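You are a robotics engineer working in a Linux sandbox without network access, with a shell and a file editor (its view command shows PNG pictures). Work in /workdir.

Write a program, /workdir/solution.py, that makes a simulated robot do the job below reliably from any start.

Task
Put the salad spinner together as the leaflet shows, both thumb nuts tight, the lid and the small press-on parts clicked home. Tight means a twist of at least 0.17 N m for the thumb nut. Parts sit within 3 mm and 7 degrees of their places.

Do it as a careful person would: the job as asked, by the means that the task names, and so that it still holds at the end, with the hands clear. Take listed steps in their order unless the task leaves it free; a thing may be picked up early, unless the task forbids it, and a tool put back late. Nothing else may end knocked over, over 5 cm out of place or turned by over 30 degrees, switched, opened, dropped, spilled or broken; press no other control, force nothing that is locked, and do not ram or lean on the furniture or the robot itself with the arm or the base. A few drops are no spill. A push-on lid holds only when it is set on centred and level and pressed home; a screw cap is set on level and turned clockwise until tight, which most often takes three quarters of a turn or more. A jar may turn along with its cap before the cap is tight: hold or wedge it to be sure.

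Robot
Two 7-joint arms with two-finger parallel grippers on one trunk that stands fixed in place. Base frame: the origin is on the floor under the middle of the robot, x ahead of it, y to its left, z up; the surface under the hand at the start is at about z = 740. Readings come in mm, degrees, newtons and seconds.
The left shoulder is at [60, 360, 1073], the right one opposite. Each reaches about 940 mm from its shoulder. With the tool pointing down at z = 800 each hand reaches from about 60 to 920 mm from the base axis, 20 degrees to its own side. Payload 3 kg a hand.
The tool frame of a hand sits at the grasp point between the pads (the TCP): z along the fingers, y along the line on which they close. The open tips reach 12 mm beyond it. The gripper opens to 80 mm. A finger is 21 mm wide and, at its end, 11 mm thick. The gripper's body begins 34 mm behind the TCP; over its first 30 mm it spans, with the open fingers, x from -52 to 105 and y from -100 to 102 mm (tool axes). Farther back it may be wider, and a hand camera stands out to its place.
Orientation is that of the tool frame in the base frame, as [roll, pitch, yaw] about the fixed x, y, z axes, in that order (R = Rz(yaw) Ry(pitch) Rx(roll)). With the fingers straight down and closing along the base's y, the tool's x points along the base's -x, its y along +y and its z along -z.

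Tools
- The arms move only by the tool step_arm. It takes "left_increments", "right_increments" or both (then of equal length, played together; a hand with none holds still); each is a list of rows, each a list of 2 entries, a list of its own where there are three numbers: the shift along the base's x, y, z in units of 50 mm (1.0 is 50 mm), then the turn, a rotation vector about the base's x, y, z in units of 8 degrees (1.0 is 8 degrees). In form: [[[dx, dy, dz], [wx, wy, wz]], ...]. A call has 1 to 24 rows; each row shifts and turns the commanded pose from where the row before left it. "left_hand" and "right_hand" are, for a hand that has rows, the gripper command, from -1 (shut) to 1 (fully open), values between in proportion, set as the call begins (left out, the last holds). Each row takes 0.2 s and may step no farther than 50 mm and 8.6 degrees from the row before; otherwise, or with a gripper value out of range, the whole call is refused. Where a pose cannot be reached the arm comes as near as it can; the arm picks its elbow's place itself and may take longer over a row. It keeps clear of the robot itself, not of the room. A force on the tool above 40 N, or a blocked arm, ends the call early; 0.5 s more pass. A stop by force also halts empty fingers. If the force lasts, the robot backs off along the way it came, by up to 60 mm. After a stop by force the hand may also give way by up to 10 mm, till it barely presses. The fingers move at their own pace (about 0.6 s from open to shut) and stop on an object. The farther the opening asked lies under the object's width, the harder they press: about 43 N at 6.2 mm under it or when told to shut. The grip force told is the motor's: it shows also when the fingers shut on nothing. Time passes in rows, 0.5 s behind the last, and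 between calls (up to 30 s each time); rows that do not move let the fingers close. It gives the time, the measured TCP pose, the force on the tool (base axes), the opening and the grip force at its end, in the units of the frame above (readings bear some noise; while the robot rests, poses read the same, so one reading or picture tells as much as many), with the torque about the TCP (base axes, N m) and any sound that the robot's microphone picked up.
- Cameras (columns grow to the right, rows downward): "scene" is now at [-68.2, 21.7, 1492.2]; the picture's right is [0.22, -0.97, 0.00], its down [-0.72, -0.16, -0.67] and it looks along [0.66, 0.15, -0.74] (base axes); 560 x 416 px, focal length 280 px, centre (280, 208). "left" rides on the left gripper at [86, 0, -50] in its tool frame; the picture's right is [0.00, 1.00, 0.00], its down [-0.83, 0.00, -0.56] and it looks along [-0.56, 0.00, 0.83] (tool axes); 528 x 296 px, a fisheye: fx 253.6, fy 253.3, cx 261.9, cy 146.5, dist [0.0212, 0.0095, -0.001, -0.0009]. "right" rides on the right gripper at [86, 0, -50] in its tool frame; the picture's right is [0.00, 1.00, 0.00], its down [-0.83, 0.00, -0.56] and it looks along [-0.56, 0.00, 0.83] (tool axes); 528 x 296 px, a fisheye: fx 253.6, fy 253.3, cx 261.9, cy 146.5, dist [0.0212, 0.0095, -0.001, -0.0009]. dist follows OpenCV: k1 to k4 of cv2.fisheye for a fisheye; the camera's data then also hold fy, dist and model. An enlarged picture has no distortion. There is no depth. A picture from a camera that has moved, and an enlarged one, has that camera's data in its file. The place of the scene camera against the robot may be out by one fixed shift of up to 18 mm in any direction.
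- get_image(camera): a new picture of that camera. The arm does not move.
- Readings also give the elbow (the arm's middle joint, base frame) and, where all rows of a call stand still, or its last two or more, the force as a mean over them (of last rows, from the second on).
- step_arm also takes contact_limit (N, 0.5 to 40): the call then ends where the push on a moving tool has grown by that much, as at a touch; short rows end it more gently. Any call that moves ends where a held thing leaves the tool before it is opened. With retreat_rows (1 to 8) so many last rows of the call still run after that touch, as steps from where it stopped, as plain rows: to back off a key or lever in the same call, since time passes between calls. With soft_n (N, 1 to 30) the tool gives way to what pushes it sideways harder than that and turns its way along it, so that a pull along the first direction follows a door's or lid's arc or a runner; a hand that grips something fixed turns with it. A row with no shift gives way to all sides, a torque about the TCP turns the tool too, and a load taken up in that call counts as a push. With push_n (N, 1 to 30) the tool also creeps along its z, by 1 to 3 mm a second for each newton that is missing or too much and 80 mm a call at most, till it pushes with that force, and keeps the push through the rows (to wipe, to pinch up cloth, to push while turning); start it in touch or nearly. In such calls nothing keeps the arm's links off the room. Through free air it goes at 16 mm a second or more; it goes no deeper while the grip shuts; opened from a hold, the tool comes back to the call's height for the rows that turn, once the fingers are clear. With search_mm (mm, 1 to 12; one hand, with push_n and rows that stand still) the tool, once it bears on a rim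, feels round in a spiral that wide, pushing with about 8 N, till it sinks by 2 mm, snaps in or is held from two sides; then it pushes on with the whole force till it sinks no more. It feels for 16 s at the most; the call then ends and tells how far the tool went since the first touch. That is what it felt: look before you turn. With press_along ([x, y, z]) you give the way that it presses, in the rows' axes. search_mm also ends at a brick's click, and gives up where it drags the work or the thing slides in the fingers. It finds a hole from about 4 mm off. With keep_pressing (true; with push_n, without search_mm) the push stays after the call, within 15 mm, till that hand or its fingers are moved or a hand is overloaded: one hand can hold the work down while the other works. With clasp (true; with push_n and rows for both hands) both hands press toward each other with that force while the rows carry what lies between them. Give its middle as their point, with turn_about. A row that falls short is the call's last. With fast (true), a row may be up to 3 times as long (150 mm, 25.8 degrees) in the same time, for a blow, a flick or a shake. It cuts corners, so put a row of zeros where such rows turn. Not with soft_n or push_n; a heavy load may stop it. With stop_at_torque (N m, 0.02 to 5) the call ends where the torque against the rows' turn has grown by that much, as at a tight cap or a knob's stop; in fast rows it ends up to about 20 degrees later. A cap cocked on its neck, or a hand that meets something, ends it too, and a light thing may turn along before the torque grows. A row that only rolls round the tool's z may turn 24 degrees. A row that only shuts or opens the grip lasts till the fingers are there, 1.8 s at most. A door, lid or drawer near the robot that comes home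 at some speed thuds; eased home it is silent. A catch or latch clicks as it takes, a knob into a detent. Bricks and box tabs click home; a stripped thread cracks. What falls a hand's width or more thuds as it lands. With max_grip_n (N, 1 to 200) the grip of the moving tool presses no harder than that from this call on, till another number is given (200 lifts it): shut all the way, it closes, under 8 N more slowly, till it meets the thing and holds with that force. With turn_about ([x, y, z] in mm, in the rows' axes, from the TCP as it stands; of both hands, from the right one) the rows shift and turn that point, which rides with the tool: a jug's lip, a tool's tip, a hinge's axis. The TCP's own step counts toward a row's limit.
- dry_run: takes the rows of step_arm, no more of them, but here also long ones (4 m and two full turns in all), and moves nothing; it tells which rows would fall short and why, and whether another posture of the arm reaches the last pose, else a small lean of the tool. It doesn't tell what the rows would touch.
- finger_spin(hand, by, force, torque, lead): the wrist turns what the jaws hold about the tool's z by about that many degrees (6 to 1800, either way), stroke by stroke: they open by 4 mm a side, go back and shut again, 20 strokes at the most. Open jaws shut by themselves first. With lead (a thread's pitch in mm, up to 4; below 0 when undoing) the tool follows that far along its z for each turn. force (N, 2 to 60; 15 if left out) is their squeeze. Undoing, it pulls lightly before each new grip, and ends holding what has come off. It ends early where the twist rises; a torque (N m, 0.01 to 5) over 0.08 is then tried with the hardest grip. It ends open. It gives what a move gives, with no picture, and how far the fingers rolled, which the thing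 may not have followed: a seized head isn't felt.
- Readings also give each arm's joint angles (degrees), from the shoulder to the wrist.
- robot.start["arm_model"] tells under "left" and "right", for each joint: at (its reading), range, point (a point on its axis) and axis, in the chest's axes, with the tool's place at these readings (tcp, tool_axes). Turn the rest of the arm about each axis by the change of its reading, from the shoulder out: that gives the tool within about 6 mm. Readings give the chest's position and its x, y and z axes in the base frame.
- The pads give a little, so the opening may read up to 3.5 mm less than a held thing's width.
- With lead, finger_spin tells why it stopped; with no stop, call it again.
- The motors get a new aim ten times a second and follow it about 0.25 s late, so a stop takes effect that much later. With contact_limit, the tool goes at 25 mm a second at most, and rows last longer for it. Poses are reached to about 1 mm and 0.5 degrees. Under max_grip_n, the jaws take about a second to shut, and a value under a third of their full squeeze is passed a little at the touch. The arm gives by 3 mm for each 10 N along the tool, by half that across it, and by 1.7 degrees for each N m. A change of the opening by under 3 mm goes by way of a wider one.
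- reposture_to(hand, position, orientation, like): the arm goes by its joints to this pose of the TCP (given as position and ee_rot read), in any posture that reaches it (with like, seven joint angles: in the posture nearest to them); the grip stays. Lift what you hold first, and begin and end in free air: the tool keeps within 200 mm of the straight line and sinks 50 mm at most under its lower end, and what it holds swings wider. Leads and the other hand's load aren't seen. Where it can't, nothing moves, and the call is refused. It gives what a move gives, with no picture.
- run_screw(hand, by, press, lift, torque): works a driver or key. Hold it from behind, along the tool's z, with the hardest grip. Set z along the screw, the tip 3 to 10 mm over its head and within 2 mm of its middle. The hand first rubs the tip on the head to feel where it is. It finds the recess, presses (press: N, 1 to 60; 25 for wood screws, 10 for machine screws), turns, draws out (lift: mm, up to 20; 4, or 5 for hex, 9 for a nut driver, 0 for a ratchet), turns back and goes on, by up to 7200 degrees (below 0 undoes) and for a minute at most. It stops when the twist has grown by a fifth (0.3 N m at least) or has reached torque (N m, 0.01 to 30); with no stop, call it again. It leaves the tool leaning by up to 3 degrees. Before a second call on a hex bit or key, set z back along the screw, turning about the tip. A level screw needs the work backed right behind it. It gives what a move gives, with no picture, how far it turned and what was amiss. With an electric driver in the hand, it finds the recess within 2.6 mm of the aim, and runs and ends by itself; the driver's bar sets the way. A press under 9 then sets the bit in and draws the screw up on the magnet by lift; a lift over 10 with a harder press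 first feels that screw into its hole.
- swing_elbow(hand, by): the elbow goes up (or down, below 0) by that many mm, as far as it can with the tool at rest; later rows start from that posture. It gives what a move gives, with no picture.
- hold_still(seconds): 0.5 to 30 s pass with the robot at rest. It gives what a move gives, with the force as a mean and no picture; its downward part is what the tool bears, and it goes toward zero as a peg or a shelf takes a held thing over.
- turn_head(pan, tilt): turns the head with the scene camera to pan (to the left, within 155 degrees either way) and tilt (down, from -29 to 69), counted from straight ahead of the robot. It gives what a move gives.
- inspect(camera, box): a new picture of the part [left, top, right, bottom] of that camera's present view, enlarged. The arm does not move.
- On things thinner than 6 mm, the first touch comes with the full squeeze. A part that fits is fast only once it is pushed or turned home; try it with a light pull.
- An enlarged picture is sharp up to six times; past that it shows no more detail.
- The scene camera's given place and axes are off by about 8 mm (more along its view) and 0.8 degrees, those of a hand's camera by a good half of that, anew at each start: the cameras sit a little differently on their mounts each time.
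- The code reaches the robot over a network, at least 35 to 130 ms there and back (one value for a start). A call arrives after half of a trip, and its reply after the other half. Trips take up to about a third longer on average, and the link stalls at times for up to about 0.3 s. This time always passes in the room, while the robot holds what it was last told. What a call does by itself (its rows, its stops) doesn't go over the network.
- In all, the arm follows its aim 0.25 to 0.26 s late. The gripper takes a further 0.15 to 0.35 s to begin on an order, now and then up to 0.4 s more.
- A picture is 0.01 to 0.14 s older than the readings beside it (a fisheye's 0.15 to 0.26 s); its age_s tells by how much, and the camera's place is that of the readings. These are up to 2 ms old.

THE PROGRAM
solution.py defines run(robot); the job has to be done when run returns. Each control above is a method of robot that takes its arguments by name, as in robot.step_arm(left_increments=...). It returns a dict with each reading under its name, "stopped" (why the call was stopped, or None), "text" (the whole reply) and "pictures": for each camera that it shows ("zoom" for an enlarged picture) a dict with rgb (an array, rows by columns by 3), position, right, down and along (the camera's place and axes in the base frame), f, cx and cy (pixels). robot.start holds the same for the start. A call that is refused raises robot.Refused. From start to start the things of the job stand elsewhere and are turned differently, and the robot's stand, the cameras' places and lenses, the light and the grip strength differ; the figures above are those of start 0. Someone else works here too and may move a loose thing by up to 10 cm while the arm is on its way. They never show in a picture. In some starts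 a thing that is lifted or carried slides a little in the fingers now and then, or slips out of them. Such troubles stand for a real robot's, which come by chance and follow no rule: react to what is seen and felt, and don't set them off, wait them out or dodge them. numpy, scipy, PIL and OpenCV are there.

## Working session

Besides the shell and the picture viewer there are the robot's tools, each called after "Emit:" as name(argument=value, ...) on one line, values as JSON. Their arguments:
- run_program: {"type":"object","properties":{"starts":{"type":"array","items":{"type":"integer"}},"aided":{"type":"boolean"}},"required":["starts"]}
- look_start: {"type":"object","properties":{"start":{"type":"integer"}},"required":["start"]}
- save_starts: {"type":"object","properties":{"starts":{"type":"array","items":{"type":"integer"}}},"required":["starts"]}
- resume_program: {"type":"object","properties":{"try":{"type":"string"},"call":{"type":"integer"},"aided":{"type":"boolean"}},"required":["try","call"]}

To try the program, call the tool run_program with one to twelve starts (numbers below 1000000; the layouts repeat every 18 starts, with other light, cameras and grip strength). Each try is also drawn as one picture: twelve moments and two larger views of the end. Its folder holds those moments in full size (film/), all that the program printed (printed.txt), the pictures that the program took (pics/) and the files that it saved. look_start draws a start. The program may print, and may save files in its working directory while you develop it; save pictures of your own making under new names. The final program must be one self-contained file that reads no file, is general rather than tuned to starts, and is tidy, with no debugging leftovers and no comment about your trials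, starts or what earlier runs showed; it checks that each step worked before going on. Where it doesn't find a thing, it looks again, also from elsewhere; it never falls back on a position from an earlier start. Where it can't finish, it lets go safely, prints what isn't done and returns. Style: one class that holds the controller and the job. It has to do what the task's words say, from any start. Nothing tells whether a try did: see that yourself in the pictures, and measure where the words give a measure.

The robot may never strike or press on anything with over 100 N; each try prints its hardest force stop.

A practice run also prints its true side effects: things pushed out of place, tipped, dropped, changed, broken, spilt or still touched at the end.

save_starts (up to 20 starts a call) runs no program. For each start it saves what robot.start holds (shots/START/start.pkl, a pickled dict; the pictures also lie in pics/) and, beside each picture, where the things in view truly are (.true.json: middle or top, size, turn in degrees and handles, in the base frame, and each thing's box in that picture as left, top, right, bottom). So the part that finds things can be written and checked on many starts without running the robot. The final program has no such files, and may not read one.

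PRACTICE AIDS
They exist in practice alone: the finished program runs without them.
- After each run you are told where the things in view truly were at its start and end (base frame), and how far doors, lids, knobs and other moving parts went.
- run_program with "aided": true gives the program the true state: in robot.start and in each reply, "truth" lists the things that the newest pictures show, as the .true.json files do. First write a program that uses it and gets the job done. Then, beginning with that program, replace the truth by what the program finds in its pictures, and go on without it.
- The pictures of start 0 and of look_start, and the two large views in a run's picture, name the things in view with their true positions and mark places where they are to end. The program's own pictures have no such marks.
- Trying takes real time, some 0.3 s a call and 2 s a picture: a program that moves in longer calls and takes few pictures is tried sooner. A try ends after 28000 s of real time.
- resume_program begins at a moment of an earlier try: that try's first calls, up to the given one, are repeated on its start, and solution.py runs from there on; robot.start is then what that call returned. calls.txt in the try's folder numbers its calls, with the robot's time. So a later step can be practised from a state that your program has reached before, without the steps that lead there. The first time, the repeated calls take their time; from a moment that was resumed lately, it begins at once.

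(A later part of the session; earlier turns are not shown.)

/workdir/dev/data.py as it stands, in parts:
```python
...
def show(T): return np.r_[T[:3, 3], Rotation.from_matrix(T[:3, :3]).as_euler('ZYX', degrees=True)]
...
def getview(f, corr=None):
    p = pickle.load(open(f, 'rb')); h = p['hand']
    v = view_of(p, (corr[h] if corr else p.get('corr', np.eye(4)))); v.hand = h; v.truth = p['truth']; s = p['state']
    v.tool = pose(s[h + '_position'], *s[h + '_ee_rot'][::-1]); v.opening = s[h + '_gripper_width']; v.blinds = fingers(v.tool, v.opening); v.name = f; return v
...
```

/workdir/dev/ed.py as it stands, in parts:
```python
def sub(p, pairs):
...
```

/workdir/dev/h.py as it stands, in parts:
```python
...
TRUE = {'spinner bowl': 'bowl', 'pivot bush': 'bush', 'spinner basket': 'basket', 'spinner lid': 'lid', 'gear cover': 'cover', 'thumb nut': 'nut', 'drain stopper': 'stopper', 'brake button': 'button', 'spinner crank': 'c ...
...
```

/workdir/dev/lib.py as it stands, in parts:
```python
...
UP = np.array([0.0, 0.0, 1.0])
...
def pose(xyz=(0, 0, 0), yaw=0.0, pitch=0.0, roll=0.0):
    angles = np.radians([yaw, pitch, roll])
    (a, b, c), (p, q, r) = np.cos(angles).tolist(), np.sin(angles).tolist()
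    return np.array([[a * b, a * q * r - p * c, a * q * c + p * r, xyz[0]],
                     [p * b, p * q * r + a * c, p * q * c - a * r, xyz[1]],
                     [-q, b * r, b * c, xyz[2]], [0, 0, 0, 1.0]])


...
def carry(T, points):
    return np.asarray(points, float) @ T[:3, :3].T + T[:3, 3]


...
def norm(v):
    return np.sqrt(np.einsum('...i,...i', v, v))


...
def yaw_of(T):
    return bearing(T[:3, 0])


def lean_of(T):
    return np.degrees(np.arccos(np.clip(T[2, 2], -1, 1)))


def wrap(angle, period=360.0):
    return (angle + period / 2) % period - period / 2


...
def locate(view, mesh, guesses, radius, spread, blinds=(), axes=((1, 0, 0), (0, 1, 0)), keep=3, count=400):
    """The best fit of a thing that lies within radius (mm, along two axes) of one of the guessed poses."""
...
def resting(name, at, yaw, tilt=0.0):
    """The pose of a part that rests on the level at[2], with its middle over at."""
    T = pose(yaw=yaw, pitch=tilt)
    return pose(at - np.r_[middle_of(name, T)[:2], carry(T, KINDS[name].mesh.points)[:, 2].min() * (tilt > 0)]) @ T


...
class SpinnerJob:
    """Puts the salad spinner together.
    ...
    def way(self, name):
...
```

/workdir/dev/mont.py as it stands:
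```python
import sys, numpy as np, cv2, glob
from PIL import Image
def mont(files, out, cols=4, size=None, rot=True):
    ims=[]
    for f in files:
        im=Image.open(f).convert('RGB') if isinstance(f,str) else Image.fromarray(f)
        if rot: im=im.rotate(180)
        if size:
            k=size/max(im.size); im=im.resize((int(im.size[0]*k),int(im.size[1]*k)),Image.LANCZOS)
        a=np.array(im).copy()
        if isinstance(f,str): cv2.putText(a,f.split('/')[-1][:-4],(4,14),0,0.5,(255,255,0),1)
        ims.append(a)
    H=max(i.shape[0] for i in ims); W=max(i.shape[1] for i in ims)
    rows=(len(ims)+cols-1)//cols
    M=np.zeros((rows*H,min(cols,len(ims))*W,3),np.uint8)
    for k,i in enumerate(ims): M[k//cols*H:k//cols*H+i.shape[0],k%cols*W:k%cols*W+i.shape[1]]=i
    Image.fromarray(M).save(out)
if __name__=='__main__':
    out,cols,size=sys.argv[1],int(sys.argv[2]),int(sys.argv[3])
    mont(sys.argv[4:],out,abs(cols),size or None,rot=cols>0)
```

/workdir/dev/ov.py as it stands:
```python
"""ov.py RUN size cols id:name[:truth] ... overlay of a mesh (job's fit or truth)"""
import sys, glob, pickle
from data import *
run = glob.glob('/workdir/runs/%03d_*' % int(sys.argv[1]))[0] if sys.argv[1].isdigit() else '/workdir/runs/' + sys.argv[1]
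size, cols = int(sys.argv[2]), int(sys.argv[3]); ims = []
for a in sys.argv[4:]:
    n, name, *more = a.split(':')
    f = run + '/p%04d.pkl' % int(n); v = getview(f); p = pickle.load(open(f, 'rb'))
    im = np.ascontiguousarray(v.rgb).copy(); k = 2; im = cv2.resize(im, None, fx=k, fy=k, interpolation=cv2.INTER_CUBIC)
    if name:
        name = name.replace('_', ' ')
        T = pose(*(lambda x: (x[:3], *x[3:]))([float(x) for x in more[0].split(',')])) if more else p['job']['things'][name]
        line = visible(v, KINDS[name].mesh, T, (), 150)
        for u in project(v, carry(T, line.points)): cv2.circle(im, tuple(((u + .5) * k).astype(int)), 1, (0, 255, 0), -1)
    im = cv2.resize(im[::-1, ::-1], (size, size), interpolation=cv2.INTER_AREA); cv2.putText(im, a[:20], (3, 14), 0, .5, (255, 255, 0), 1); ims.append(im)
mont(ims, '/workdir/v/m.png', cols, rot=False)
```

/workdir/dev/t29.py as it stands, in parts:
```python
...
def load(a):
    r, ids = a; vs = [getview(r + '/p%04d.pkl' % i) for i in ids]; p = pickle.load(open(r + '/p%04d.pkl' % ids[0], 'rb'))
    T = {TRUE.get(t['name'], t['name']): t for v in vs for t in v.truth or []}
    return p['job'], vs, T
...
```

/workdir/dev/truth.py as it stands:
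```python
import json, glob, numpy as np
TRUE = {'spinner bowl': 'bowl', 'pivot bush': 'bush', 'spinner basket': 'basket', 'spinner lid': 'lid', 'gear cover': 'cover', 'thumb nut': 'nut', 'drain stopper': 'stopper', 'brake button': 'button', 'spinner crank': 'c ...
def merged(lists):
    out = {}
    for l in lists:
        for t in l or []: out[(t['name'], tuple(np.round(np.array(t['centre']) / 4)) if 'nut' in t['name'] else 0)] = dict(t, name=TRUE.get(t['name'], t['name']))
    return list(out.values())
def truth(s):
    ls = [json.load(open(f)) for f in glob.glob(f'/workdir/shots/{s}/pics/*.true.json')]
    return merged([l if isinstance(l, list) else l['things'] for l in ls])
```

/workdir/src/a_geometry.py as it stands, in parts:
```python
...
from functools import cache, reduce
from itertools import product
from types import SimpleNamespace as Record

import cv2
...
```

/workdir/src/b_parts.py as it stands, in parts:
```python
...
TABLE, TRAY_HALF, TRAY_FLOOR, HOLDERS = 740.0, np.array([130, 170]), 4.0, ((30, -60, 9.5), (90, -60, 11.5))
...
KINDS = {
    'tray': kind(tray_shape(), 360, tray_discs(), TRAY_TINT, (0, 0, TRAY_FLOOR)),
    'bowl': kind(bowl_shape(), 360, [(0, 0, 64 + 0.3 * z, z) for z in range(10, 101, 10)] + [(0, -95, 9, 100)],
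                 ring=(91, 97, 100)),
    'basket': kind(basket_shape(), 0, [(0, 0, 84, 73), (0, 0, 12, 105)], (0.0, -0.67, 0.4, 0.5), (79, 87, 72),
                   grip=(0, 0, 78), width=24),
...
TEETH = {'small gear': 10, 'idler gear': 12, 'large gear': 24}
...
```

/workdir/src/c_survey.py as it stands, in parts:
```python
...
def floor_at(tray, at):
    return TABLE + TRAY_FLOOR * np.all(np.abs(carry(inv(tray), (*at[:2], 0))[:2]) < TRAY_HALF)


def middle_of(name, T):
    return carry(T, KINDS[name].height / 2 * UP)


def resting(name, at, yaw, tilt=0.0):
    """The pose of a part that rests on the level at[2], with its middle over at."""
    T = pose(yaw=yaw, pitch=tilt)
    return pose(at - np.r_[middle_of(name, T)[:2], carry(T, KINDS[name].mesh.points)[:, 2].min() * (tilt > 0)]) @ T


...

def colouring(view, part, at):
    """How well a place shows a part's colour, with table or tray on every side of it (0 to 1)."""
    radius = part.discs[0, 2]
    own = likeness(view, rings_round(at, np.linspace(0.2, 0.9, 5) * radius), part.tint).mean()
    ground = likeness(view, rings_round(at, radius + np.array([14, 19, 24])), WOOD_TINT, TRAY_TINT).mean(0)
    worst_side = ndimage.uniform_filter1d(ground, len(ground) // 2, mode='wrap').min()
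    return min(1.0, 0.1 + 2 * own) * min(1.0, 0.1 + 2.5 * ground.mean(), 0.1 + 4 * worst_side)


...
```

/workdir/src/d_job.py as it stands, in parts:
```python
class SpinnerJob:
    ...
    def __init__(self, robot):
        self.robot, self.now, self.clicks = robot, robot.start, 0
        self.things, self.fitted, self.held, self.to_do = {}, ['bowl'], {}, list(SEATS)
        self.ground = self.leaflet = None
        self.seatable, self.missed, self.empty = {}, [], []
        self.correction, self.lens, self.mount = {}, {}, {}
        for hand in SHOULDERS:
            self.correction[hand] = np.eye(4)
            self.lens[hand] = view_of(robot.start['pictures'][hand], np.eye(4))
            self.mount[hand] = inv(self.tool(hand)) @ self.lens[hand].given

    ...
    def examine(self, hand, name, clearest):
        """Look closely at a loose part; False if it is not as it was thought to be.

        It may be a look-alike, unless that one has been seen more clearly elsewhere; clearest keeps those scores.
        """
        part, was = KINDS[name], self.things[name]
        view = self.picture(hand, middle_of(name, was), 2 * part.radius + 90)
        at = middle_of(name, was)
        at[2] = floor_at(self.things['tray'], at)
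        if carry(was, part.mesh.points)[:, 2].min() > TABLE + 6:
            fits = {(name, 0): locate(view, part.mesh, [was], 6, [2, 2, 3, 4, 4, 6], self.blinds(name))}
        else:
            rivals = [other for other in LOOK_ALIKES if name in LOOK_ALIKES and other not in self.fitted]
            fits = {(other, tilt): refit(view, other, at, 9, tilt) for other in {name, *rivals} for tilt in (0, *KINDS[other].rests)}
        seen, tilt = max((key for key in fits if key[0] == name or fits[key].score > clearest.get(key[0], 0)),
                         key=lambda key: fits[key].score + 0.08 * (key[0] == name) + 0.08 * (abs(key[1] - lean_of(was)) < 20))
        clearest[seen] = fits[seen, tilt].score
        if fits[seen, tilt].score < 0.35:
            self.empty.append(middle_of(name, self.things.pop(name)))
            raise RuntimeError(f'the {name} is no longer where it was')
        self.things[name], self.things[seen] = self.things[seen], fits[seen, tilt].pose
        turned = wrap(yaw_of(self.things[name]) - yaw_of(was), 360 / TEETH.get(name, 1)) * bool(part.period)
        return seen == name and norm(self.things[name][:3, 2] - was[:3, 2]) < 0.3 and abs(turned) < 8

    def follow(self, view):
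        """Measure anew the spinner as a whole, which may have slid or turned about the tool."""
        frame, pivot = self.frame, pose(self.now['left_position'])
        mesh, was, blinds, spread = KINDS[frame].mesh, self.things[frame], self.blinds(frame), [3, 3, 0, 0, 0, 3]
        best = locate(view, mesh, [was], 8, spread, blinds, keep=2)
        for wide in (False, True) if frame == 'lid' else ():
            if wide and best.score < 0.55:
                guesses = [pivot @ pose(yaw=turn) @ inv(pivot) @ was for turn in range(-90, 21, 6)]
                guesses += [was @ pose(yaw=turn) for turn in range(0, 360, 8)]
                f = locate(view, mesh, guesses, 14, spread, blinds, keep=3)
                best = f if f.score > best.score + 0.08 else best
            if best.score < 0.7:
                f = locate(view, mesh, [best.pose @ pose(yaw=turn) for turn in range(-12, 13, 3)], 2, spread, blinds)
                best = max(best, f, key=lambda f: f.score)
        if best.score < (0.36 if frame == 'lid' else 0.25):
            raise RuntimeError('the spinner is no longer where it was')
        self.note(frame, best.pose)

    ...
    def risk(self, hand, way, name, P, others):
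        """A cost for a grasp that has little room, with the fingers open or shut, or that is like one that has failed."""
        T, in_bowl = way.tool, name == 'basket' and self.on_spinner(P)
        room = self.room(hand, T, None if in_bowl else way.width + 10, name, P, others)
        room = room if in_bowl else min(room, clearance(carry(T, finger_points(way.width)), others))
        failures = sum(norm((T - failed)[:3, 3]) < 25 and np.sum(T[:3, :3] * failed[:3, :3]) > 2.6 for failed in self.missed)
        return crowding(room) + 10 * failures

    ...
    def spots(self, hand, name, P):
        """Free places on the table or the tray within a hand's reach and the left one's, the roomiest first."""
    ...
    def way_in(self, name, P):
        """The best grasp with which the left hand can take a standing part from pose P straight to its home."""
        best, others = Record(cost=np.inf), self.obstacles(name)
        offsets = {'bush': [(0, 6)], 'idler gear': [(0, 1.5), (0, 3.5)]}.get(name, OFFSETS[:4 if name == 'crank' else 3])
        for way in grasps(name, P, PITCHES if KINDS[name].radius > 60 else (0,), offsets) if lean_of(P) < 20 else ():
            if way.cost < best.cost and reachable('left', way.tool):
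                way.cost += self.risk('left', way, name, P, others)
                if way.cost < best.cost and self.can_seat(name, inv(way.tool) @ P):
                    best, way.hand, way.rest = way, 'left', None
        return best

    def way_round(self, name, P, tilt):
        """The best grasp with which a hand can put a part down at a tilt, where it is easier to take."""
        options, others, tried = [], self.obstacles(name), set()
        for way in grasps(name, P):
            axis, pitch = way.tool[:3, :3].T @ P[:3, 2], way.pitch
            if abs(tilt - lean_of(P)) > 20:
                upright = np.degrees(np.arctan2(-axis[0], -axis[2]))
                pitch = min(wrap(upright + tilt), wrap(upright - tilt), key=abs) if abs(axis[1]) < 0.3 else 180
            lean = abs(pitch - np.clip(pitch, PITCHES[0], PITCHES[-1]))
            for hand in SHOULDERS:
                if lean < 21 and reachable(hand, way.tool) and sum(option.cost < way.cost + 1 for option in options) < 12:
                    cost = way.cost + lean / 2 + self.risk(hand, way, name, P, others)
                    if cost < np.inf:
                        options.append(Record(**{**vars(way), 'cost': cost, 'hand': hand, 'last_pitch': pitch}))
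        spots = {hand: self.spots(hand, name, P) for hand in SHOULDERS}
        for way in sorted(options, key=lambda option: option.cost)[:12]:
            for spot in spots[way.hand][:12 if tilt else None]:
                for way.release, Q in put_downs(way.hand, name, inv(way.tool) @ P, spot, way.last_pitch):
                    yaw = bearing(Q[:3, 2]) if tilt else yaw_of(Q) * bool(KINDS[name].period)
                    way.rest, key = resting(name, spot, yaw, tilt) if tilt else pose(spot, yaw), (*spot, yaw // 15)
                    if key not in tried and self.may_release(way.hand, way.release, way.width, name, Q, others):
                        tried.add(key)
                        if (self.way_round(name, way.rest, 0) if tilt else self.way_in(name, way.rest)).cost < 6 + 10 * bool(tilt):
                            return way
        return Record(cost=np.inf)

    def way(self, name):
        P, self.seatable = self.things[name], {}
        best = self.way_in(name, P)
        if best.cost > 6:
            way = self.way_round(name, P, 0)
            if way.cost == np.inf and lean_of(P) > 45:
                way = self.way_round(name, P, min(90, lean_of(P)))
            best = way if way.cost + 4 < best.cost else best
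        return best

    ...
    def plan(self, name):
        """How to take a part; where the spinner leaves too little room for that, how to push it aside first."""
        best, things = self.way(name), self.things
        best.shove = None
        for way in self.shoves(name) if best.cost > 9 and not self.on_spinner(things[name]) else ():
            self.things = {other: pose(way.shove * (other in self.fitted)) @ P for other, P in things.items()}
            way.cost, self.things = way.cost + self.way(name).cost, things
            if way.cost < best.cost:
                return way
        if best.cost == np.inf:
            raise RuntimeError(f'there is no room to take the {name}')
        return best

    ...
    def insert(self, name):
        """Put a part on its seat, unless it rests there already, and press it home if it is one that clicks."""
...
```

```bash
cd /workdir && ls -d runs/050*; for r in runs/050*; do echo $r; ls -l --time-style=full-iso $r | awk '{print $7, $9}' | sort | sed -n '2,3p;$p'; tail -3 $r/log.txt 2>/dev/null | cut -c1-200; done; grep -E "PLAN|DROP|FAILED" runs/050_start78/log.txt | cut -c1-190 | head -40; free -m | head -2; df -h /workdir | tail -1
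```

```text
runs/050_start78
runs/050_start80
runs/050_start83
runs/050_start78
00:00:00.000000000 calls.txt
00:00:00.000000000 film.png
01:59:45.119670752 film
#810 1818s l  travel<park<run<run [809.7, 279.2, 786.7] [-180.0, 0.0, 144.0] F [1.0, 0.7, -0.3] M [-0.03, -0.03, -0.01] w 47.1 
#811 1821s l  travel<park<run<run [600.1, 620.5, 1089.5] [179.9, 0.4, 89.5] F [0.6, -0.7, 0.3] M [0.01, 0.05, 0.0] w 47.1 
#811 1821s cpu 1313.289114825
runs/050_start80
00:56:41.943018699 solution.py
00:56:58.123637248 p0004.pkl
01:56:14.659658241 log.txt
#264 529s    locate nut 1 [919.5 746.2 740.    0.2   0.    0. ] moved [9.4 3.5 0.  0.  0.  0.2] score 0.33 126
#264 529s    locate nut 1 [918.4 744.9 750.8 179.3  90.    0. ] moved [ 1.4  2.2  0.  -0.   0.  -0.7] score 0.48 145
#264 529s PLAN stopper [ 525.1 -280.4  766.  -179.7    0.   180. ] cost 13.3 ('right', array([ 525.1, -280.4,  768.9,   90.3,  -48. ,  180. ]), (0, 6.5), array([ 522.4, -228. ,  756. ,   46.6,   90. ,
runs/050_start83
00:56:30.824787510 solution.py
00:56:50.028561469 p0007.pkl
02:05:36.715691651 printed.txt
#622 1236s    locate nut 1 [375.6 512.1 740.   -0.2   0.    0. ] moved [-4.2 -3.7  0.   0.   0.  -0.2] score 0.27 134
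#622 1236s    locate nut 1 [379.  502.8 750.8  88.   90.    0. ] moved [ -7.8 -13.    0.   -0.   -0.  -92. ] score 0.41 137
#622 1236s FAILED crank there is no room to take the crank [([474.0, 331.0, 753.0], [740.0, 767.0], 165.0, 0)]
#58 134s DROP bush [([794.0, 379.0, 748.0], [740.0, 756.0], -112.0, 0)]
#89 181s PLAN bush [794.4 377.8 740.    0.    0.    0. ] cost 3.0 ('left', array([794.4, 377.8, 762. ,   0. ,   0. , 180. ]), (0, 6), None)
#119 256s DROP cap [([501.0, -66.0, 750.0], [744.0, 757.0], 107.0, 0)]
#147 301s PLAN cap [500.9 -67.7 744.    0.1   0.    0. ] cost 1.6 ('left', array([500.9, -67.7, 759.5,   0.1,   0. , 180. ]), (0, 0), None)
#181 386s DROP grip [([680.0, -31.0, 759.0], [744.0, 774.0], -83.0, 0)]
#206 426s FAILED grip there is no room to take the grip [([680.0, -31.0, 759.0], [744.0, 774.0], -83.0, 0)]
#234 499s FAILED grip there is no room to take the grip [([680.0, -31.0, 759.0], [744.0, 774.0], -83.0, 0)]
#262 572s FAILED grip there is no room to take the grip [([680.0, -31.0, 759.0], [744.0, 774.0], -83.0, 0)]
#303 656s FAILED grip there is no room to take the grip [([680.0, -31.0, 759.0], [744.0, 774.0], -83.0, 0)]
#334 730s FAILED grip there is no room to take the grip [([680.0, -31.0, 759.0], [744.0, 774.0], -83.0, 0)]
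#347 787s DROP stopper [([539.0, 34.0, 755.0], [744.0, 766.0], -83.0, 0)]
#378 834s PLAN stopper [539.2  32.3 744.    0.    0.    0. ] cost 0.4 ('left', array([539.2,  32.3, 768. , 105. ,   0. , 180. ]), (0, 0), None)
#408 907s DROP button [([514.0, -121.0, 755.0], [744.0, 767.0], 52.0, 0)]
#441 957s FAILED button there is no room to take the button [([514.0, -121.0, 755.0], [744.0, 767.0], 52.0, 0)]
#469 1030s FAILED button there is no room to take the button [([514.0, -121.0, 755.0], [744.0, 767.0], 52.0, 0)]
#501 1107s FAILED button there is no room to take the button [([514.0, -121.0, 755.0], [744.0, 767.0], 52.0, 0)]
#523 1173s FAILED button there is no room to take the button [([514.0, -121.0, 755.0], [744.0, 767.0], 52.0, 0)]
#545 1239s FAILED button there is no room to take the button [([514.0, -121.0, 755.0], [744.0, 767.0], 52.0, 0)]
#549 1277s FAILED large gear the large gear is no longer where it was [([543.0, -266.0, 764.0], [740.0, 789.0], 168.0, 0)]
#584 1352s DROP large gear [([592.0, -40.0, 774.0], [741.0, 806.0], 167.0, 11)]
#610 1415s PLAN large gear [595.9 -38.4 744.   31.8   0.    0. ] cost 0.0 ('left', array([595.9, -38.4, 776. ,  31.8,   0. , 180. ]), (0, 0), None)
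#617 1429s FAILED large gear the large gear is no longer where it was [([592.0, -40.0, 774.0], [741.0, 806.0], 167.0, 11)]
#723 1622s FAILED large gear not found: large gear [([592.0, -40.0, 774.0], [741.0, 806.0], 167.0, 11)]
#723 1622s FAILED large gear not found: large gear [([592.0, -40.0, 774.0], [741.0, 806.0], 167.0, 11)]
#730 1640s FAILED idler gear the fingers met something on their way to the idler gear [([624.0, -14.0, 749.0], [744.0, 754.0], -90.0, 0)]
#767 1725s DROP idler gear [([651.0, -21.0, 749.0], [744.0, 754.0], -92.0, 0)]
#792 1767s PLAN idler gear [651.8 -22.4 744.   27.9   0.    0. ] cost 1.0 ('left', array([651.8, -22.4, 760.5,  -2.1,   0. , 180. ]), (0, 1.5), None)
               total        used        free      shared  buff/cache   available
Mem:            3991         381        2902          13         957        3610
/dev/vda        252G   11G   71G  13% /
```

```bash
cd /workdir && for r in runs/050*; do echo $r; ls -l --time-style=full-iso $r/p0*.pkl | awk '{split($7,a,":"); t=a[1]*3600+a[2]*60+a[3]; n=$9; sub(/.*p0/,"",n); if (NR>1 && t-p>60) printf "%s +%ds (%s:%s); ", n, t-p, a[1], a[2]; p=t}'; echo; cat $r/printed.txt 2>/dev/null | cut -c1-600; ls $r | grep -v pkl | tr '\n' ' '; done; grep -E "PLAN|DROP|FAILED" runs/050_start8[03]/log.txt | cut -c16-170 | grep -v "no room"
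```

```text
runs/050_start78
212.pkl +152s (01:09); 240.pkl +165s (01:12); 271.pkl +190s (01:16); 309.pkl +182s (01:20); 338.pkl +197s (01:24); 447.pkl +144s (01:30); 475.pkl +127s (01:33); 504.pkl +152s (01:36); 526.pkl +158s (01:39); 549.pkl +188s (01:43); 

#58 bush fell [([794, 379, 748], 0)] aim [810. 360.] #98 held [0] 
#119 cap fell [([501, -66, 750], 0)] aim [530. -80.] #157 held [0] 
#181 grip fell [([680, -31, 759], 0)] aim [670. -40.] #206 there is no room to take the grip; #234 there is no room to take the grip; #262 there is no room to take the grip; #303 there is no room to take the grip; #334 there is no room to take the grip; 
#347 stopper fell [([539, 34, 755], 0)] aim [570.  20.] #389 held [0] 
#408 button fell [([514, -121, 755], 0)] aim [ 530. -140.] #441 there is no room to take the button; #469 there is no room to take the button; #501 there is no room to take the button; #523 there is no room to take the button; #545 there is no room to take the button; nut 1 skipped
crank skipped
#549 the large gear is no longer where it was; 
#584 large gear fell [([592, -40, 774], 11)] aim [610. -60.] #617 the large gear is no longer where it was; #723 #723 not found: large gear; #730 the fingers met something on their way to the idler gear; 
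#767 idler gear fell [([651, -21, 749], 0)] aim [630.   0.] #801 held [0] Not done: idler gear, large gear, crank, nut 1, button, stopper, grip, cap, bush, basket, lid, small gear, cover, nut 2
calls.txt film film.png log.txt pics printed.txt solution.py runs/050_start80


#58 bush fell [([633, -120, 752], 0)] aim [ 610. -140.] #94 held [0] 
#123 cap fell [([539, -84, 750], 0)] aim [ 530. -100.] #168 held [0] grip skipped

#191 stopper fell [([526, -280, 759], 148)] aim [ 550. -160.] #234 the stopper slipped out of the fingers; 
log.txt pics printed.txt solution.py runs/050_start83
057.pkl +61s (00:59); 410.pkl +184s (01:16); 445.pkl +174s (01:19); 477.pkl +167s (01:23); 505.pkl +157s (01:26); 531.pkl +146s (01:29); 

#69 bush fell [([507, -50, 752], 0)] aim [530. -40.] #108 held [1] #121 the cap is no longer where it was; 
#171 cap fell [([490, 40, 746], 0)] aim [490.  60.] #204 held [0] 
#230 grip fell [([618, -74, 759], 0)] aim [610. -60.] #275 held [0] 
#299 stopper fell [([598, -27, 755], 0)] aim [570. -40.] #340 held [0] 
#367 button fell [([439, -166, 755], 180)] aim [ 470. -120.] #401 there is no room to take the button; #436 there is no room to take the button; #468 there is no room to take the button; #499 there is no room to take the button; #527 there is no room to take the button; 
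#538 nut 1 fell [([583, -135, 751], 0), ([409, -119, 747], 0)] aim [ 610. -140.] #573 held [0] 
#594 crank fell [([474, 331, 753], 0)] aim [470. 340.] #622 there is no room to take the crank; 
log.txt pics printed.txt solution.py 0/log.txt:#58 133s DROP bush [([633.0, -120.0, 752.0], [744.0, 760.0], 108.0, 0)]
0/log.txt:#85 178s PLAN bush [ 633.7 -119.7  744.    -0.2    0.     0. ] cost 3.0 ('left', array([ 633.7, -119.7,  766. ,   -0.2,    0. ,  180. ]), (0, 6),
0/log.txt:#123 266s DROP cap [([539.0, -84.0, 750.0], [744.0, 757.0], -111.0, 0)]
0/log.txt:#157 312s PLAN cap [539.  -84.1 744.    0.2   0.    0. ] cost 0.0 ('left', array([539. , -84.1, 759.5,   0.2,   0. , 180. ]), (0, 0), None)
0/log.txt:#191 399s DROP stopper [([526.0, -280.0, 759.0], [741.0, 776.0], -23.0, 148)]
0/log.txt:#220 446s PLAN stopper [ 526.1 -283.3  744.    -0.     0.     0. ] cost 1.7 ('right', array([ 526.1, -283.3,  770. ,   -0. ,    0. ,  180. ]), (0
0/log.txt:#234 487s FAILED stopper the stopper slipped out of the fingers [([525.0, -281.0, 785.0], [773.0, 797.0], -24.0, 176)]
0/log.txt:#264 529s PLAN stopper [ 525.1 -280.4  766.  -179.7    0.   180. ] cost 13.3 ('right', array([ 525.1, -280.4,  768.9,   90.3,  -48. ,  180. ]), (
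3/log.txt:#69 140s DROP bush [([507.0, -50.0, 752.0], [744.0, 760.0], -166.0, 0)]
3/log.txt:#97 184s PLAN bush [507.3 -51.8 744.   -0.1   0.    0. ] cost 3.0 ('left', array([507.3, -51.8, 766. ,  -0.1,   0. , 180. ]), (0, 6), None)
3/log.txt:#121 241s FAILED cap the cap is no longer where it was [([470.0, -365.0, 746.0], [740.0, 753.0], -112.0, 0)]
3/log.txt:#171 341s DROP cap [([490.0, 40.0, 746.0], [740.0, 753.0], -112.0, 0)]
3/log.txt:#195 375s PLAN cap [490.2  40.1 740.   -0.4   0.    0. ] cost 0.0 ('left', array([ 490.2,   40.1,  755.5,   89.6,    0. , -180. ]), (0, 0), None)
3/log.txt:#230 454s DROP grip [([618.0, -74.0, 759.0], [744.0, 774.0], 16.0, 0)]
3/log.txt:#261 497s PLAN grip [617.6 -74.3 744.   -0.1   0.    0. ] cost 0.0 ('left', array([617.6, -74.3, 766. ,  -0.1,   0. , 180. ]), (0, 0), None)
3/log.txt:#299 577s DROP stopper [([598.0, -27.0, 755.0], [744.0, 766.0], 9.0, 0)]
3/log.txt:#330 619s PLAN stopper [597.7 -28.3 744.   -0.    0.    0. ] cost 0.0 ('left', array([597.7, -28.3, 768. ,  60. ,   0. , 180. ]), (0, 0), None)
3/log.txt:#367 696s DROP button [([439.0, -166.0, 755.0], [744.0, 767.0], 69.0, 180)]
3/log.txt:#538 1085s DROP nut 1 [([583.0, -135.0, 751.0], [744.0, 758.0], -163.0, 0), ([409.0, -119.0, 747.0], [740.0, 754.0], 90.0, 0)]
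3/log.txt:#563 1126s PLAN nut 1 [ 583.2 -135.7  744.    -0.4    0.     0. ] cost 0.0 ('left', array([ 583.2, -135.7,  759.5,   -0.4,    0. ,  180. ]), (0, 
3/log.txt:#594 1194s DROP crank [([474.0, 331.0, 753.0], [740.0, 767.0], 165.0, 0)]
```

```bash
cd /workdir/dev && export OMP_NUM_THREADS=1 OPENBLAS_NUM_THREADS=1 && cat > t42.py <<'EOF'
"""profile the plan for the upside-down stopper of 050_80"""
from data import *
import cProfile, pstats, signal
st = pickle.load(open(sorted(glob.glob('/workdir/runs/050_start80/p0*.pkl'))[-1], 'rb'))['job']
j = SpinnerJob.__new__(SpinnerJob); j.__dict__.update(st); j.seatable = {}
j.things['stopper'] = resting('stopper', np.array([525.1, -280.4, 744]), 0, 180)
orig = SpinnerJob.way_round
def wr(self, name, P, tilt):
    t = time.time(); w = orig(self, name, P, tilt); print('  ', show(P).round(), tilt, '->', round(w.cost, 1), '%.1fs' % (time.time() - t)); return w
SpinnerJob.way_round = wr
def stop(*a): raise KeyboardInterrupt
signal.signal(signal.SIGALRM, stop); signal.alarm(45)
pr = cProfile.Profile(); pr.enable()
try: j.way('stopper')
except KeyboardInterrupt: pass
pr.disable(); pstats.Stats(pr).sort_stats('cumtime').print_stats(14)
EOF
timeout 100 python t42.py | cut -c1-130 | grep -v "^$" | tail -50; cd ..; python dev/ov.py 050_start78 400 3 584:"large gear" $(grep -E "inspect picture<examine" runs/050_start78/log.txt | awk '{n=substr($1,2)+0; if (n>600 && n<620) print n}') 2>&1 | tail -2
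```

```text
   [ 525. -280.  766.  180.    0.  180.] 0 -> inf 0.2s
   [ 522. -228.  756.   47.   90.    0.] 0 -> 11.0 0.3s
   [ 525. -280.  766.  180.    0.  180.] 90 -> 13.5 2.0s
         851642 function calls (851614 primitive calls) in 2.181 seconds
   Ordered by: cumulative time
   List reduced from 306 to 14 due to restriction <14>
   ncalls  tottime  percall  cumtime  percall filename:lineno(function)
        1    0.000    0.000    2.181    2.181 /workdir/dev/lib.py:1399(way)
      3/2    0.000    0.000    2.179    1.090 /workdir/dev/t42.py:8(wr)
      3/2    0.057    0.019    2.177    1.088 /workdir/dev/lib.py:1373(way_round)
      709    0.010    0.000    1.416    0.002 /workdir/dev/lib.py:1293(risk)
      734    0.076    0.000    1.370    0.002 /workdir/dev/lib.py:1281(room)
      734    0.052    0.000    0.541    0.001 /workdir/dev/lib.py:578(wrist_points)
     2913    0.167    0.000    0.507    0.000 /workdir/dev/lib.py:589(clearance)
    22233    0.213    0.000    0.213    0.000 {method 'reduce' of 'numpy.ufunc' objects}
        6    0.048    0.008    0.205    0.034 /workdir/dev/lib.py:1347(spots)
        4    0.027    0.007    0.185    0.046 /workdir/dev/lib.py:604(grasps)
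      754    0.013    0.000    0.161    0.000 /workdir/dev/lib.py:558(sheet)
     1244    0.024    0.000    0.140    0.000 /workdir/dev/lib.py:499(discs_of)
                                                                                                ~~~~~~~~~~~~~~~~~~^^^^^^
KeyError: 'large gear'/workdir/dev/lib.py:1395: UserWarning: Gimbal lock detected. Setting third angle to zero since it is not possible to uniquely determine all angles.
  if (self.way_round(name, way.rest, 0) if tilt else self.way_in(name, way.rest)).cost < 6 + 10 * bool(tilt):
```

View /workdir/v/m.png

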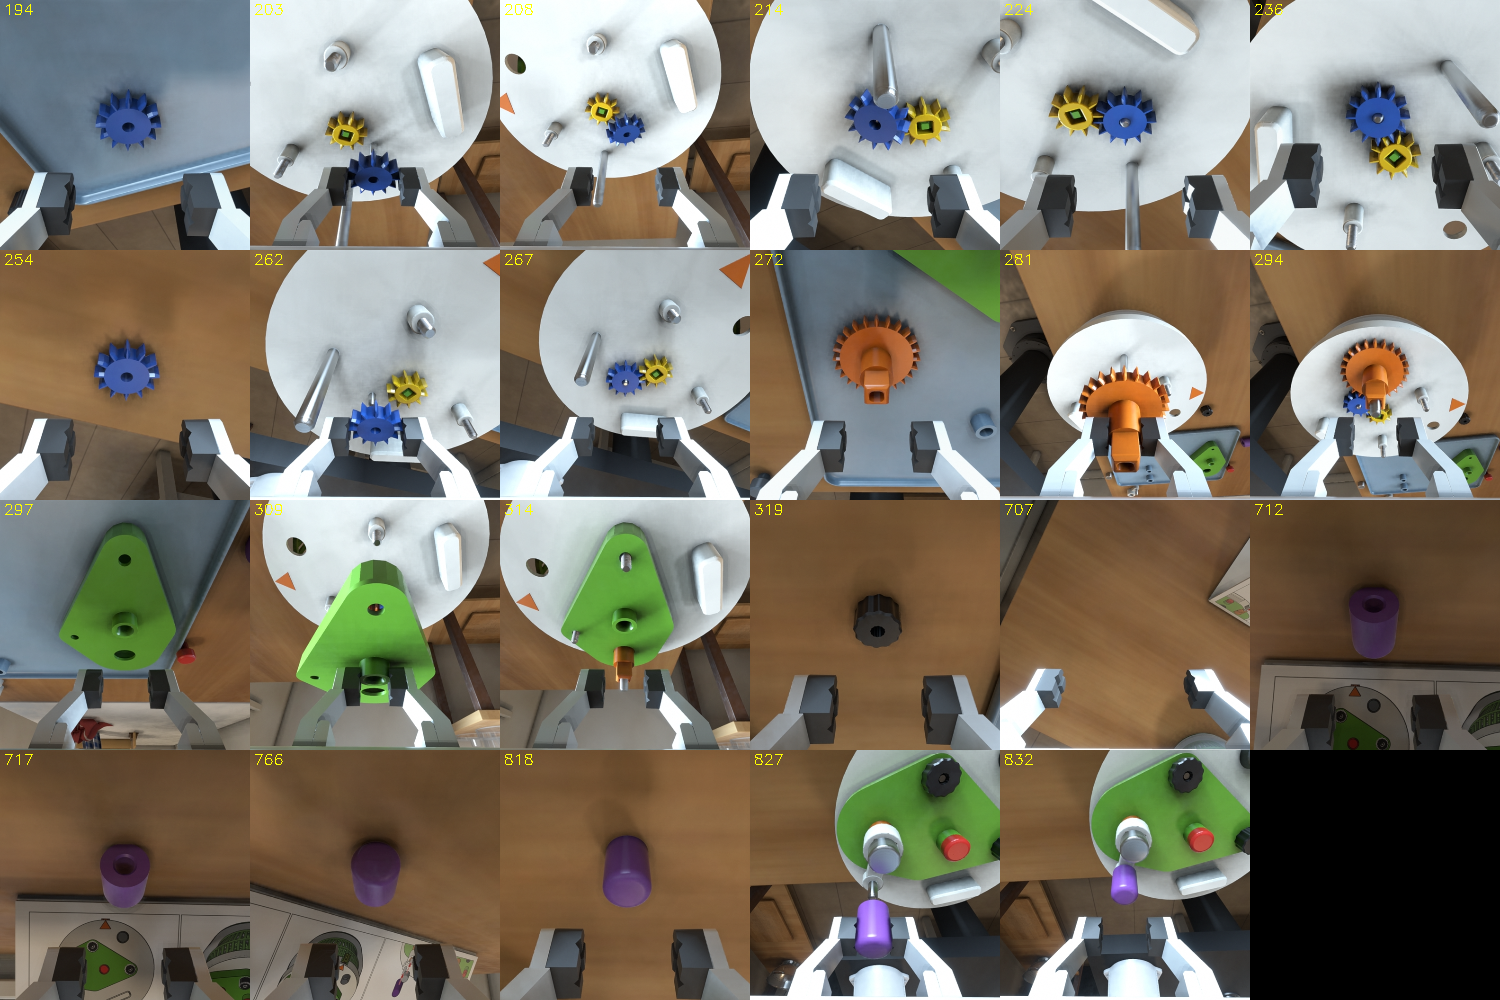

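```bash
cd /workdir && cat > /tmp/e3.py <<'EOF'
import sys; sys.path.insert(0, '/workdir/dev')
from ed import sub
sub('a_geometry.py', [("from itertools import product\n", "from itertools import product\nfrom time import process_time\n")])
sub('d_job.py', [
("self.seatable, self.missed, self.empty = {}, [], []", "self.seatable, self.missed, self.empty, self.deadline = {}, [], [], 0.0"),
("""            for spot in spots[way.hand][:12 if tilt else None]:
""", """            for spot in spots[way.hand][:12 if tilt else None]:
                if process_time() > self.deadline:
                    break
"""),
("""    def way(self, name):
        P, self.seatable = self.things[name], {}
""", """    def way(self, name, seconds):
        \"\"\"The best first grasp on a part that is found within about that time.\"\"\"
        P, self.seatable, self.deadline = self.things[name], {}, process_time() + seconds
"""),
("best, things = self.way(name), self.things", "best, things = self.way(name, 40), self.things"),
("way.cost + self.way(name).cost, things", "way.cost + self.way(name, 4).cost, things"),
])
EOF
python /tmp/e3.py && python dev/build.py && export OMP_NUM_THREADS=1 OPENBLAS_NUM_THREADS=1; python dev/pm.py 050_start78 400 3 584:592,-40,770,200 $(grep -E "inspect picture<examine" runs/050_start78/log.txt | awk '{n=substr($1,2)+0; if (n>600 && n<620) print n}'); grep -A3 -E "inspect picture<examine" runs/050_start78/log.txt | awk '{n=substr($1,2)+0; if (n>600 && n<620) print}' | cut -c1-200; cd dev; timeout 400 python t13.py 2
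```

```text
#617 1429s l inspect picture<examine<fetch<assemble<run<run [595.4, -39.4, 829.4] [-179.9, -0.1, 32.1] F [-0.4, -0.7, -0.2] M [0.01, 0.0, -0.02] w 32.2 
#617 1429s    locate large gear [590.5 -42.8 744.    4.3   0.    0. ] moved [ -5.4  -4.4   0.    0.    0.  -37.7] score 0.31 257
#617 1429s FAILED large gear the large gear is no longer where it was [([592.0, -40.0, 774.0], [741.0, 806.0], 167.0, 11)]
#618 1431s l  travel<park<take_turn<from_above<overvie [595.1, -38.7, 859.2] [-179.9, -0.1, 32.1] F [0.6, -0.3, 0.1] M [0.04, 0.02, 0.02] w 32.2 
0 lid=>-32(7) small gear:r0 idler gear:r16 nut 2:l-32L nut 2:l30L(9) button:r-8 grip:l24L grip:l30L(9) 8s
1 bush=>0(6) basket=>-24(2) SHOVE65/65[1s] small gear:l30(8) SHOVE65/23[5s] idler gear:r24 large gear:r0 cover=>16(1) nut 1:r-32 button:r0 SHOVE95/79[2s] crank:l-16 cap:r30L(11) grip:r-16 19s
2 basket=>-8(1) small gear:r0 idler gear:l-8(9) cover:r16 cover=>-24(3) nut 2:r0 stopper:r0L(26) crank:r0 cap:l-48L(14) 10s
3 basket=>-8(1) small gear:r0 idler gear:l-16 cover:r0 cover=>-32(6) nut 1:r0 button:r30L(8) button:l30L(11) stopper:r16L(9) cap:r0 grip:r0 9s
4 basket=>-8(1) idler gear:r0 cover=>-16(1) nut 1:l-32 stopper:r0 cap:l30L(9) 6s
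5 bush:l16 lid=>30(6) idler gear:l16(19)[9s] cover:r8 nut 1:l30L(30) nut 2:l24 stopper:r0L stopper:r30L(10) crank:r16(8) cap:l0L cap:l30L(9) 20s
6 basket=>-8(1) lid=>24(6) small gear:l24 large gear:r0 cover=>8(1) nut 1:r0 nut 2:l-48L(9) nut 2:l24L(15) button:l30L(9) button:l24L(15) stopper:l30L(8) crank:l-40 cap:r30L(8) 10s
7 bush:l-48L(13) small gear:r24 idler gear:r24 large gear:l24 cover=>24(3) nut 1:r-48L(18) nut 2:r0 button:l30L crank:l-8(8) cap:l0L cap:l30L(9) grip:r0 11s
8 bush:l30 basket=>-8(1) small gear:r0 idler gear:r0 large gear:l24 cover=>-32(3) nut 2:r0 stopper:r0L stopper:r16L crank:l-16 cap:r-8 grip:r16 7s
9 bush:l30L(15) basket=>-16(1) small gear:r0 idler gear:l24 large gear:l16 cover=>8(1) nut 1:l24 stopper:l8L(8) grip:l16 6s
10 bush:l-32 idler gear:r8 cover=>-8(1) stopper:r-48L(12) crank:r0 cap:r0 grip:r0 7s
11 bush:r-16 large gear:l-8 nut 2:l30L(16) button:r0 stopper:l16L grip:r0 5s
12 bush:r0 basket=>-8(1) lid:l0 idler gear:l-8 large gear:r0 cover=>16(2) button:l24L stopper:l-8L stopper:l24L(13) crank:l-32(8) grip:r0 8s
13 bush=>0(6) cover=>8(1) nut 1:l16 nut 2:r30L(10) button:r30L(10)[18s] button:l30L(9) stopper:r30L(12)[24s] stopper:l30L(10) cap:l30L(15) 52s
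14 FAIL bush [849. 118. 740. -35.   0.   0.] 6s basket=>-8(1) small gear:l16 idler gear:r30 cover=>-8(1) nut 1:r0 button:r24L button:l24L crank:r0 cap:r-32 grip:r0 11s
15 FAIL basket [ 939.  562.  740. -172.    0.    0.] 3s small gear:r0 cover=>-16(1) nut 1:r0 stopper:l-48 SHOVE95/95[5s] crank:l-16 grip:l-16L grip:l30L(8) 12s
16 bush:l-32 idler gear:r0 SHOVE95/95[2s] nut 1:r0L nut 1:l30L(12) nut 2:r0 stopper:l30L(9) crank:l16 cap:r0 grip:r0 10s
17 basket=>-24(2) nut 2:r-48L(28) button:l30L(16) stopper:l30L(9) stopper:l30L(8) cap:l-48L(10) grip:r0 9s
```

View /workdir/v/m.png

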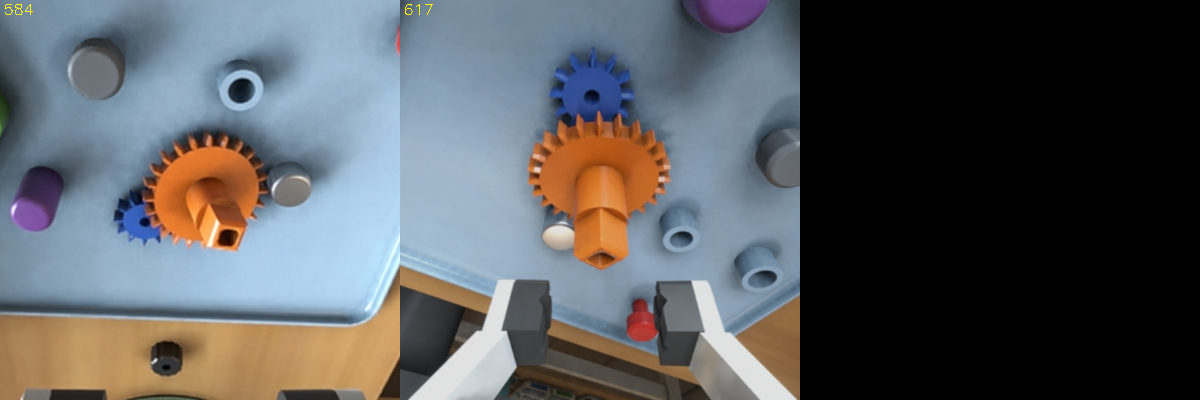

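```bash
cd /workdir && cat > /tmp/e4.py <<'EOF'
import sys; sys.path.insert(0, '/workdir/dev')
from ed import sub
sub('c_survey.py', [
(("def resting(name, at, yaw, tilt=0.0):", "def colouring(view"),
'''def resting(name, at, yaw, tilt=0.0, spin=0.0):
    """The pose of a part that rests on the level at[2], with its middle over at."""
    T = pose(yaw=yaw, pitch=tilt) @ pose(yaw=spin)
    return pose(at - np.r_[middle_of(name, T)[:2], carry(T, KINDS[name].mesh.points)[:, 2].min() * (tilt > 0)]) @ T


def spins(name):
    return np.arange(0, KINDS[name].period or 1, 6 if name in TEETH else 10)


def refit(view, name, at, radius, tilt=0, count=400):
    """The best fit of a part that rests at a tilt near a point, turned in any way."""
    guesses = [resting(name, at, yaw, tilt) for yaw in (range(0, 360, 15) if tilt % 180 else spins(name))]
    return locate(view, KINDS[name].mesh, guesses, radius, [4, 4, 0, 0, 0, 8], keep=2, count=count)


def propped(view, name, at):
    """The best fit of a part near a point that rests on another thing, wholly or with one side."""
    guesses = [resting(name, at + 12 * UP, spin) for spin in spins(name)]
    guesses += [resting(name, at, side, tilt, spin) for side in range(0, 360, 45) for tilt in (7, 15) for spin in spins(name)]
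    return locate(view, KINDS[name].mesh, guesses, 9, [4, 4, 4, 5, 5, 8], keep=8, count=240)


'''),
])
sub('d_job.py', [
(("        seen, tilt = max((key for key in fits", "    def follow(self, view):"),
'''        seen, tilt = max((key for key in fits if key[0] == name or fits[key].score > clearest.get(key[0], 0)),
                         key=lambda key: fits[key].score + 0.08 * (key[0] == name) + 0.08 * (abs(key[1] - lean_of(was)) < 20))
        f = fits[seen, tilt]
        if f.score < 0.45 and not part.rests:
            g = propped(view, name, at + max(0, was[2, 3] - TABLE - 30) * UP)
            f = g if g.score > max(0.45, f.score + 0.12) else f
        if f.score < 0.35:
            self.empty.append(middle_of(name, self.things.pop(name)))
            raise RuntimeError(f'the {name} is no longer where it was')
        self.things[name], self.things[seen], clearest[seen] = self.things[seen], f.pose, f.score
        turned = wrap(yaw_of(f.pose) - yaw_of(was), 360 / TEETH.get(name, 1)) * bool(part.period)
        return seen == name and norm((f.pose - was)[:3, 2]) < (0.3 if part.rests else 0.1) and abs(turned) < 8

'''),
("""                way.cost += self.risk('left', way, name, P, others)
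""", """                way.cost += self.risk('left', way, name, P, others) + 8 * (lean_of(P) > 6)
"""),
])
EOF
python /tmp/e4.py && python dev/build.py && cd dev && cat > t43.py <<'EOF'
"""propped fits on examine pictures"""
from data import *
import re
from multiprocessing import Pool
cases = []
for r in sorted(glob.glob('/workdir/runs/04[678]_start*') + glob.glob('/workdir/runs/050_start*')):
    L = open(r + '/log.txt').read().split('\n'); cur = None
    for i, l in enumerate(L):
        if 'INSERT' in l: cur = l.strip().split('INSERT ')[1]
        if 'inspect picture<examine' in l and not KINDS[cur].rests:
            s = [float(m) for k in L[i + 1:i + 3] if 'locate' in k for m in re.findall(r'score ([\d.]+)', k)]
            if not s or s[0] < 0.5: cases.append((r, int(l.split()[0][1:]), cur, s[0] if s else 0))
def one(c):
    r, n, name, s = c; f = r + '/p%04d.pkl' % n; v = getview(f); j = pickle.load(open(f, 'rb'))['job']; was = j['things'][name]
    at = middle_of(name, was); at[2] = floor_at(j['things']['tray'], at); t0 = time.time()
    g = propped(v, name, at + max(0, was[2, 3] - TABLE - 30) * UP); t = [t for t in v.truth if TRUE.get(t['name'], t['name']) == name]
    return '%s %d %s z%.0f level %.2f propped %.2f lean %.0f z %.0f yaw %.0f %.1fs | true off %s' % (r[-11:], n, name, was[2, 3], s, g.score, lean_of(g.pose), g.pose[2, 3], yaw_of(g.pose), time.time() - t0, t and (round(norm(np.array(t[0]['centre'][:2]) - at[:2])), t[0]['tilt'], t[0]['yaw']))
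for x in Pool(2).imap(one, cases): print(x, flush=True)
EOF
export OMP_NUM_THREADS=1 OPENBLAS_NUM_THREADS=1; timeout 300 python t43.py
```

```text
046_start21 319 cover z744 level 0.49 propped 0.56 lean 5 z 749 yaw -136 4.0s | true off (16, 0, -136.0)
046_start31 131 small gear z744 level 0.00 propped 0.01 lean 7 z 745 yaw 12 5.0s | true off (62, 0, 86.0)
046_start33 143 small gear z744 level 0.00 propped 0.03 lean 15 z 748 yaw -16 4.5s | true off (71, 0, 154.0)
047_start35 144 idler gear z744 level 0.01 propped 0.03 lean 0 z 756 yaw 12 0.8s | true off (86, 0, 54.0)
047_start36 135 small gear z740 level 0.00 propped 0.14 lean 16 z 744 yaw -170 4.6s | true off (77, 0, -21.0)
047_start37 237 cover z744 level 0.00 propped 0.29 lean 15 z 759 yaw 141 5.7s | true off (35, 0, -88.0)
047_start42 179 idler gear z744 level 0.01 propped 0.01 lean 15 z 748 yaw -162 1.2s | true off (69, 0, -88.0)
047_start46 92 basket z740 level 0.14 propped 0.19 lean 16 z 699 yaw -90 0.3s | true off (72, 0, 172.0)
048_start56 90 basket z750 level 0.48 propped 0.79 lean 1 z 750 yaw 4 0.3s | true off (1, 1, -45.0)
048_start56 260 cover z744 level 0.47 propped 0.78 lean 0 z 744 yaw -114 5.3s | true off (16, 0, -114.0)
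048_start57 301 idler gear z740 level 0.02 propped 0.02 lean 15 z 744 yaw 96 1.0s | true off (73, 0, -175.0)
048_start57 819 crank z861 level 0.30 propped 0.32 lean 1 z 842 yaw -169 4.3s | true off (17, 20, -142.0)
048_start60 315 large gear z740 level 0.10 propped 0.11 lean 8 z 745 yaw 5 2.6s | true off (81, 0, 166.0)
048_start63 96 basket z740 level 0.19 propped 0.16 lean 16 z 699 yaw 135 0.2s | true off (79, 0, -81.0)
048_start64 141 small gear z740 level 0.00 propped 0.04 lean 16 z 744 yaw 161 5.3s | true off (56, 0, -158.0)
050_start78 549 large gear z740 level 0.06 propped 0.09 lean 14 z 749 yaw 17 2.3s | true off (72, 0, 168.0)
050_start78 617 large gear z744 level 0.31 propped 0.62 lean 12 z 750 yaw -102 2.4s | true off (4, 11, 167.0)
050_start78 796 idler gear z744 level 0.42 propped 0.42 lean 2 z 744 yaw -92 0.7s | true off (2, 0, -92.0)
```

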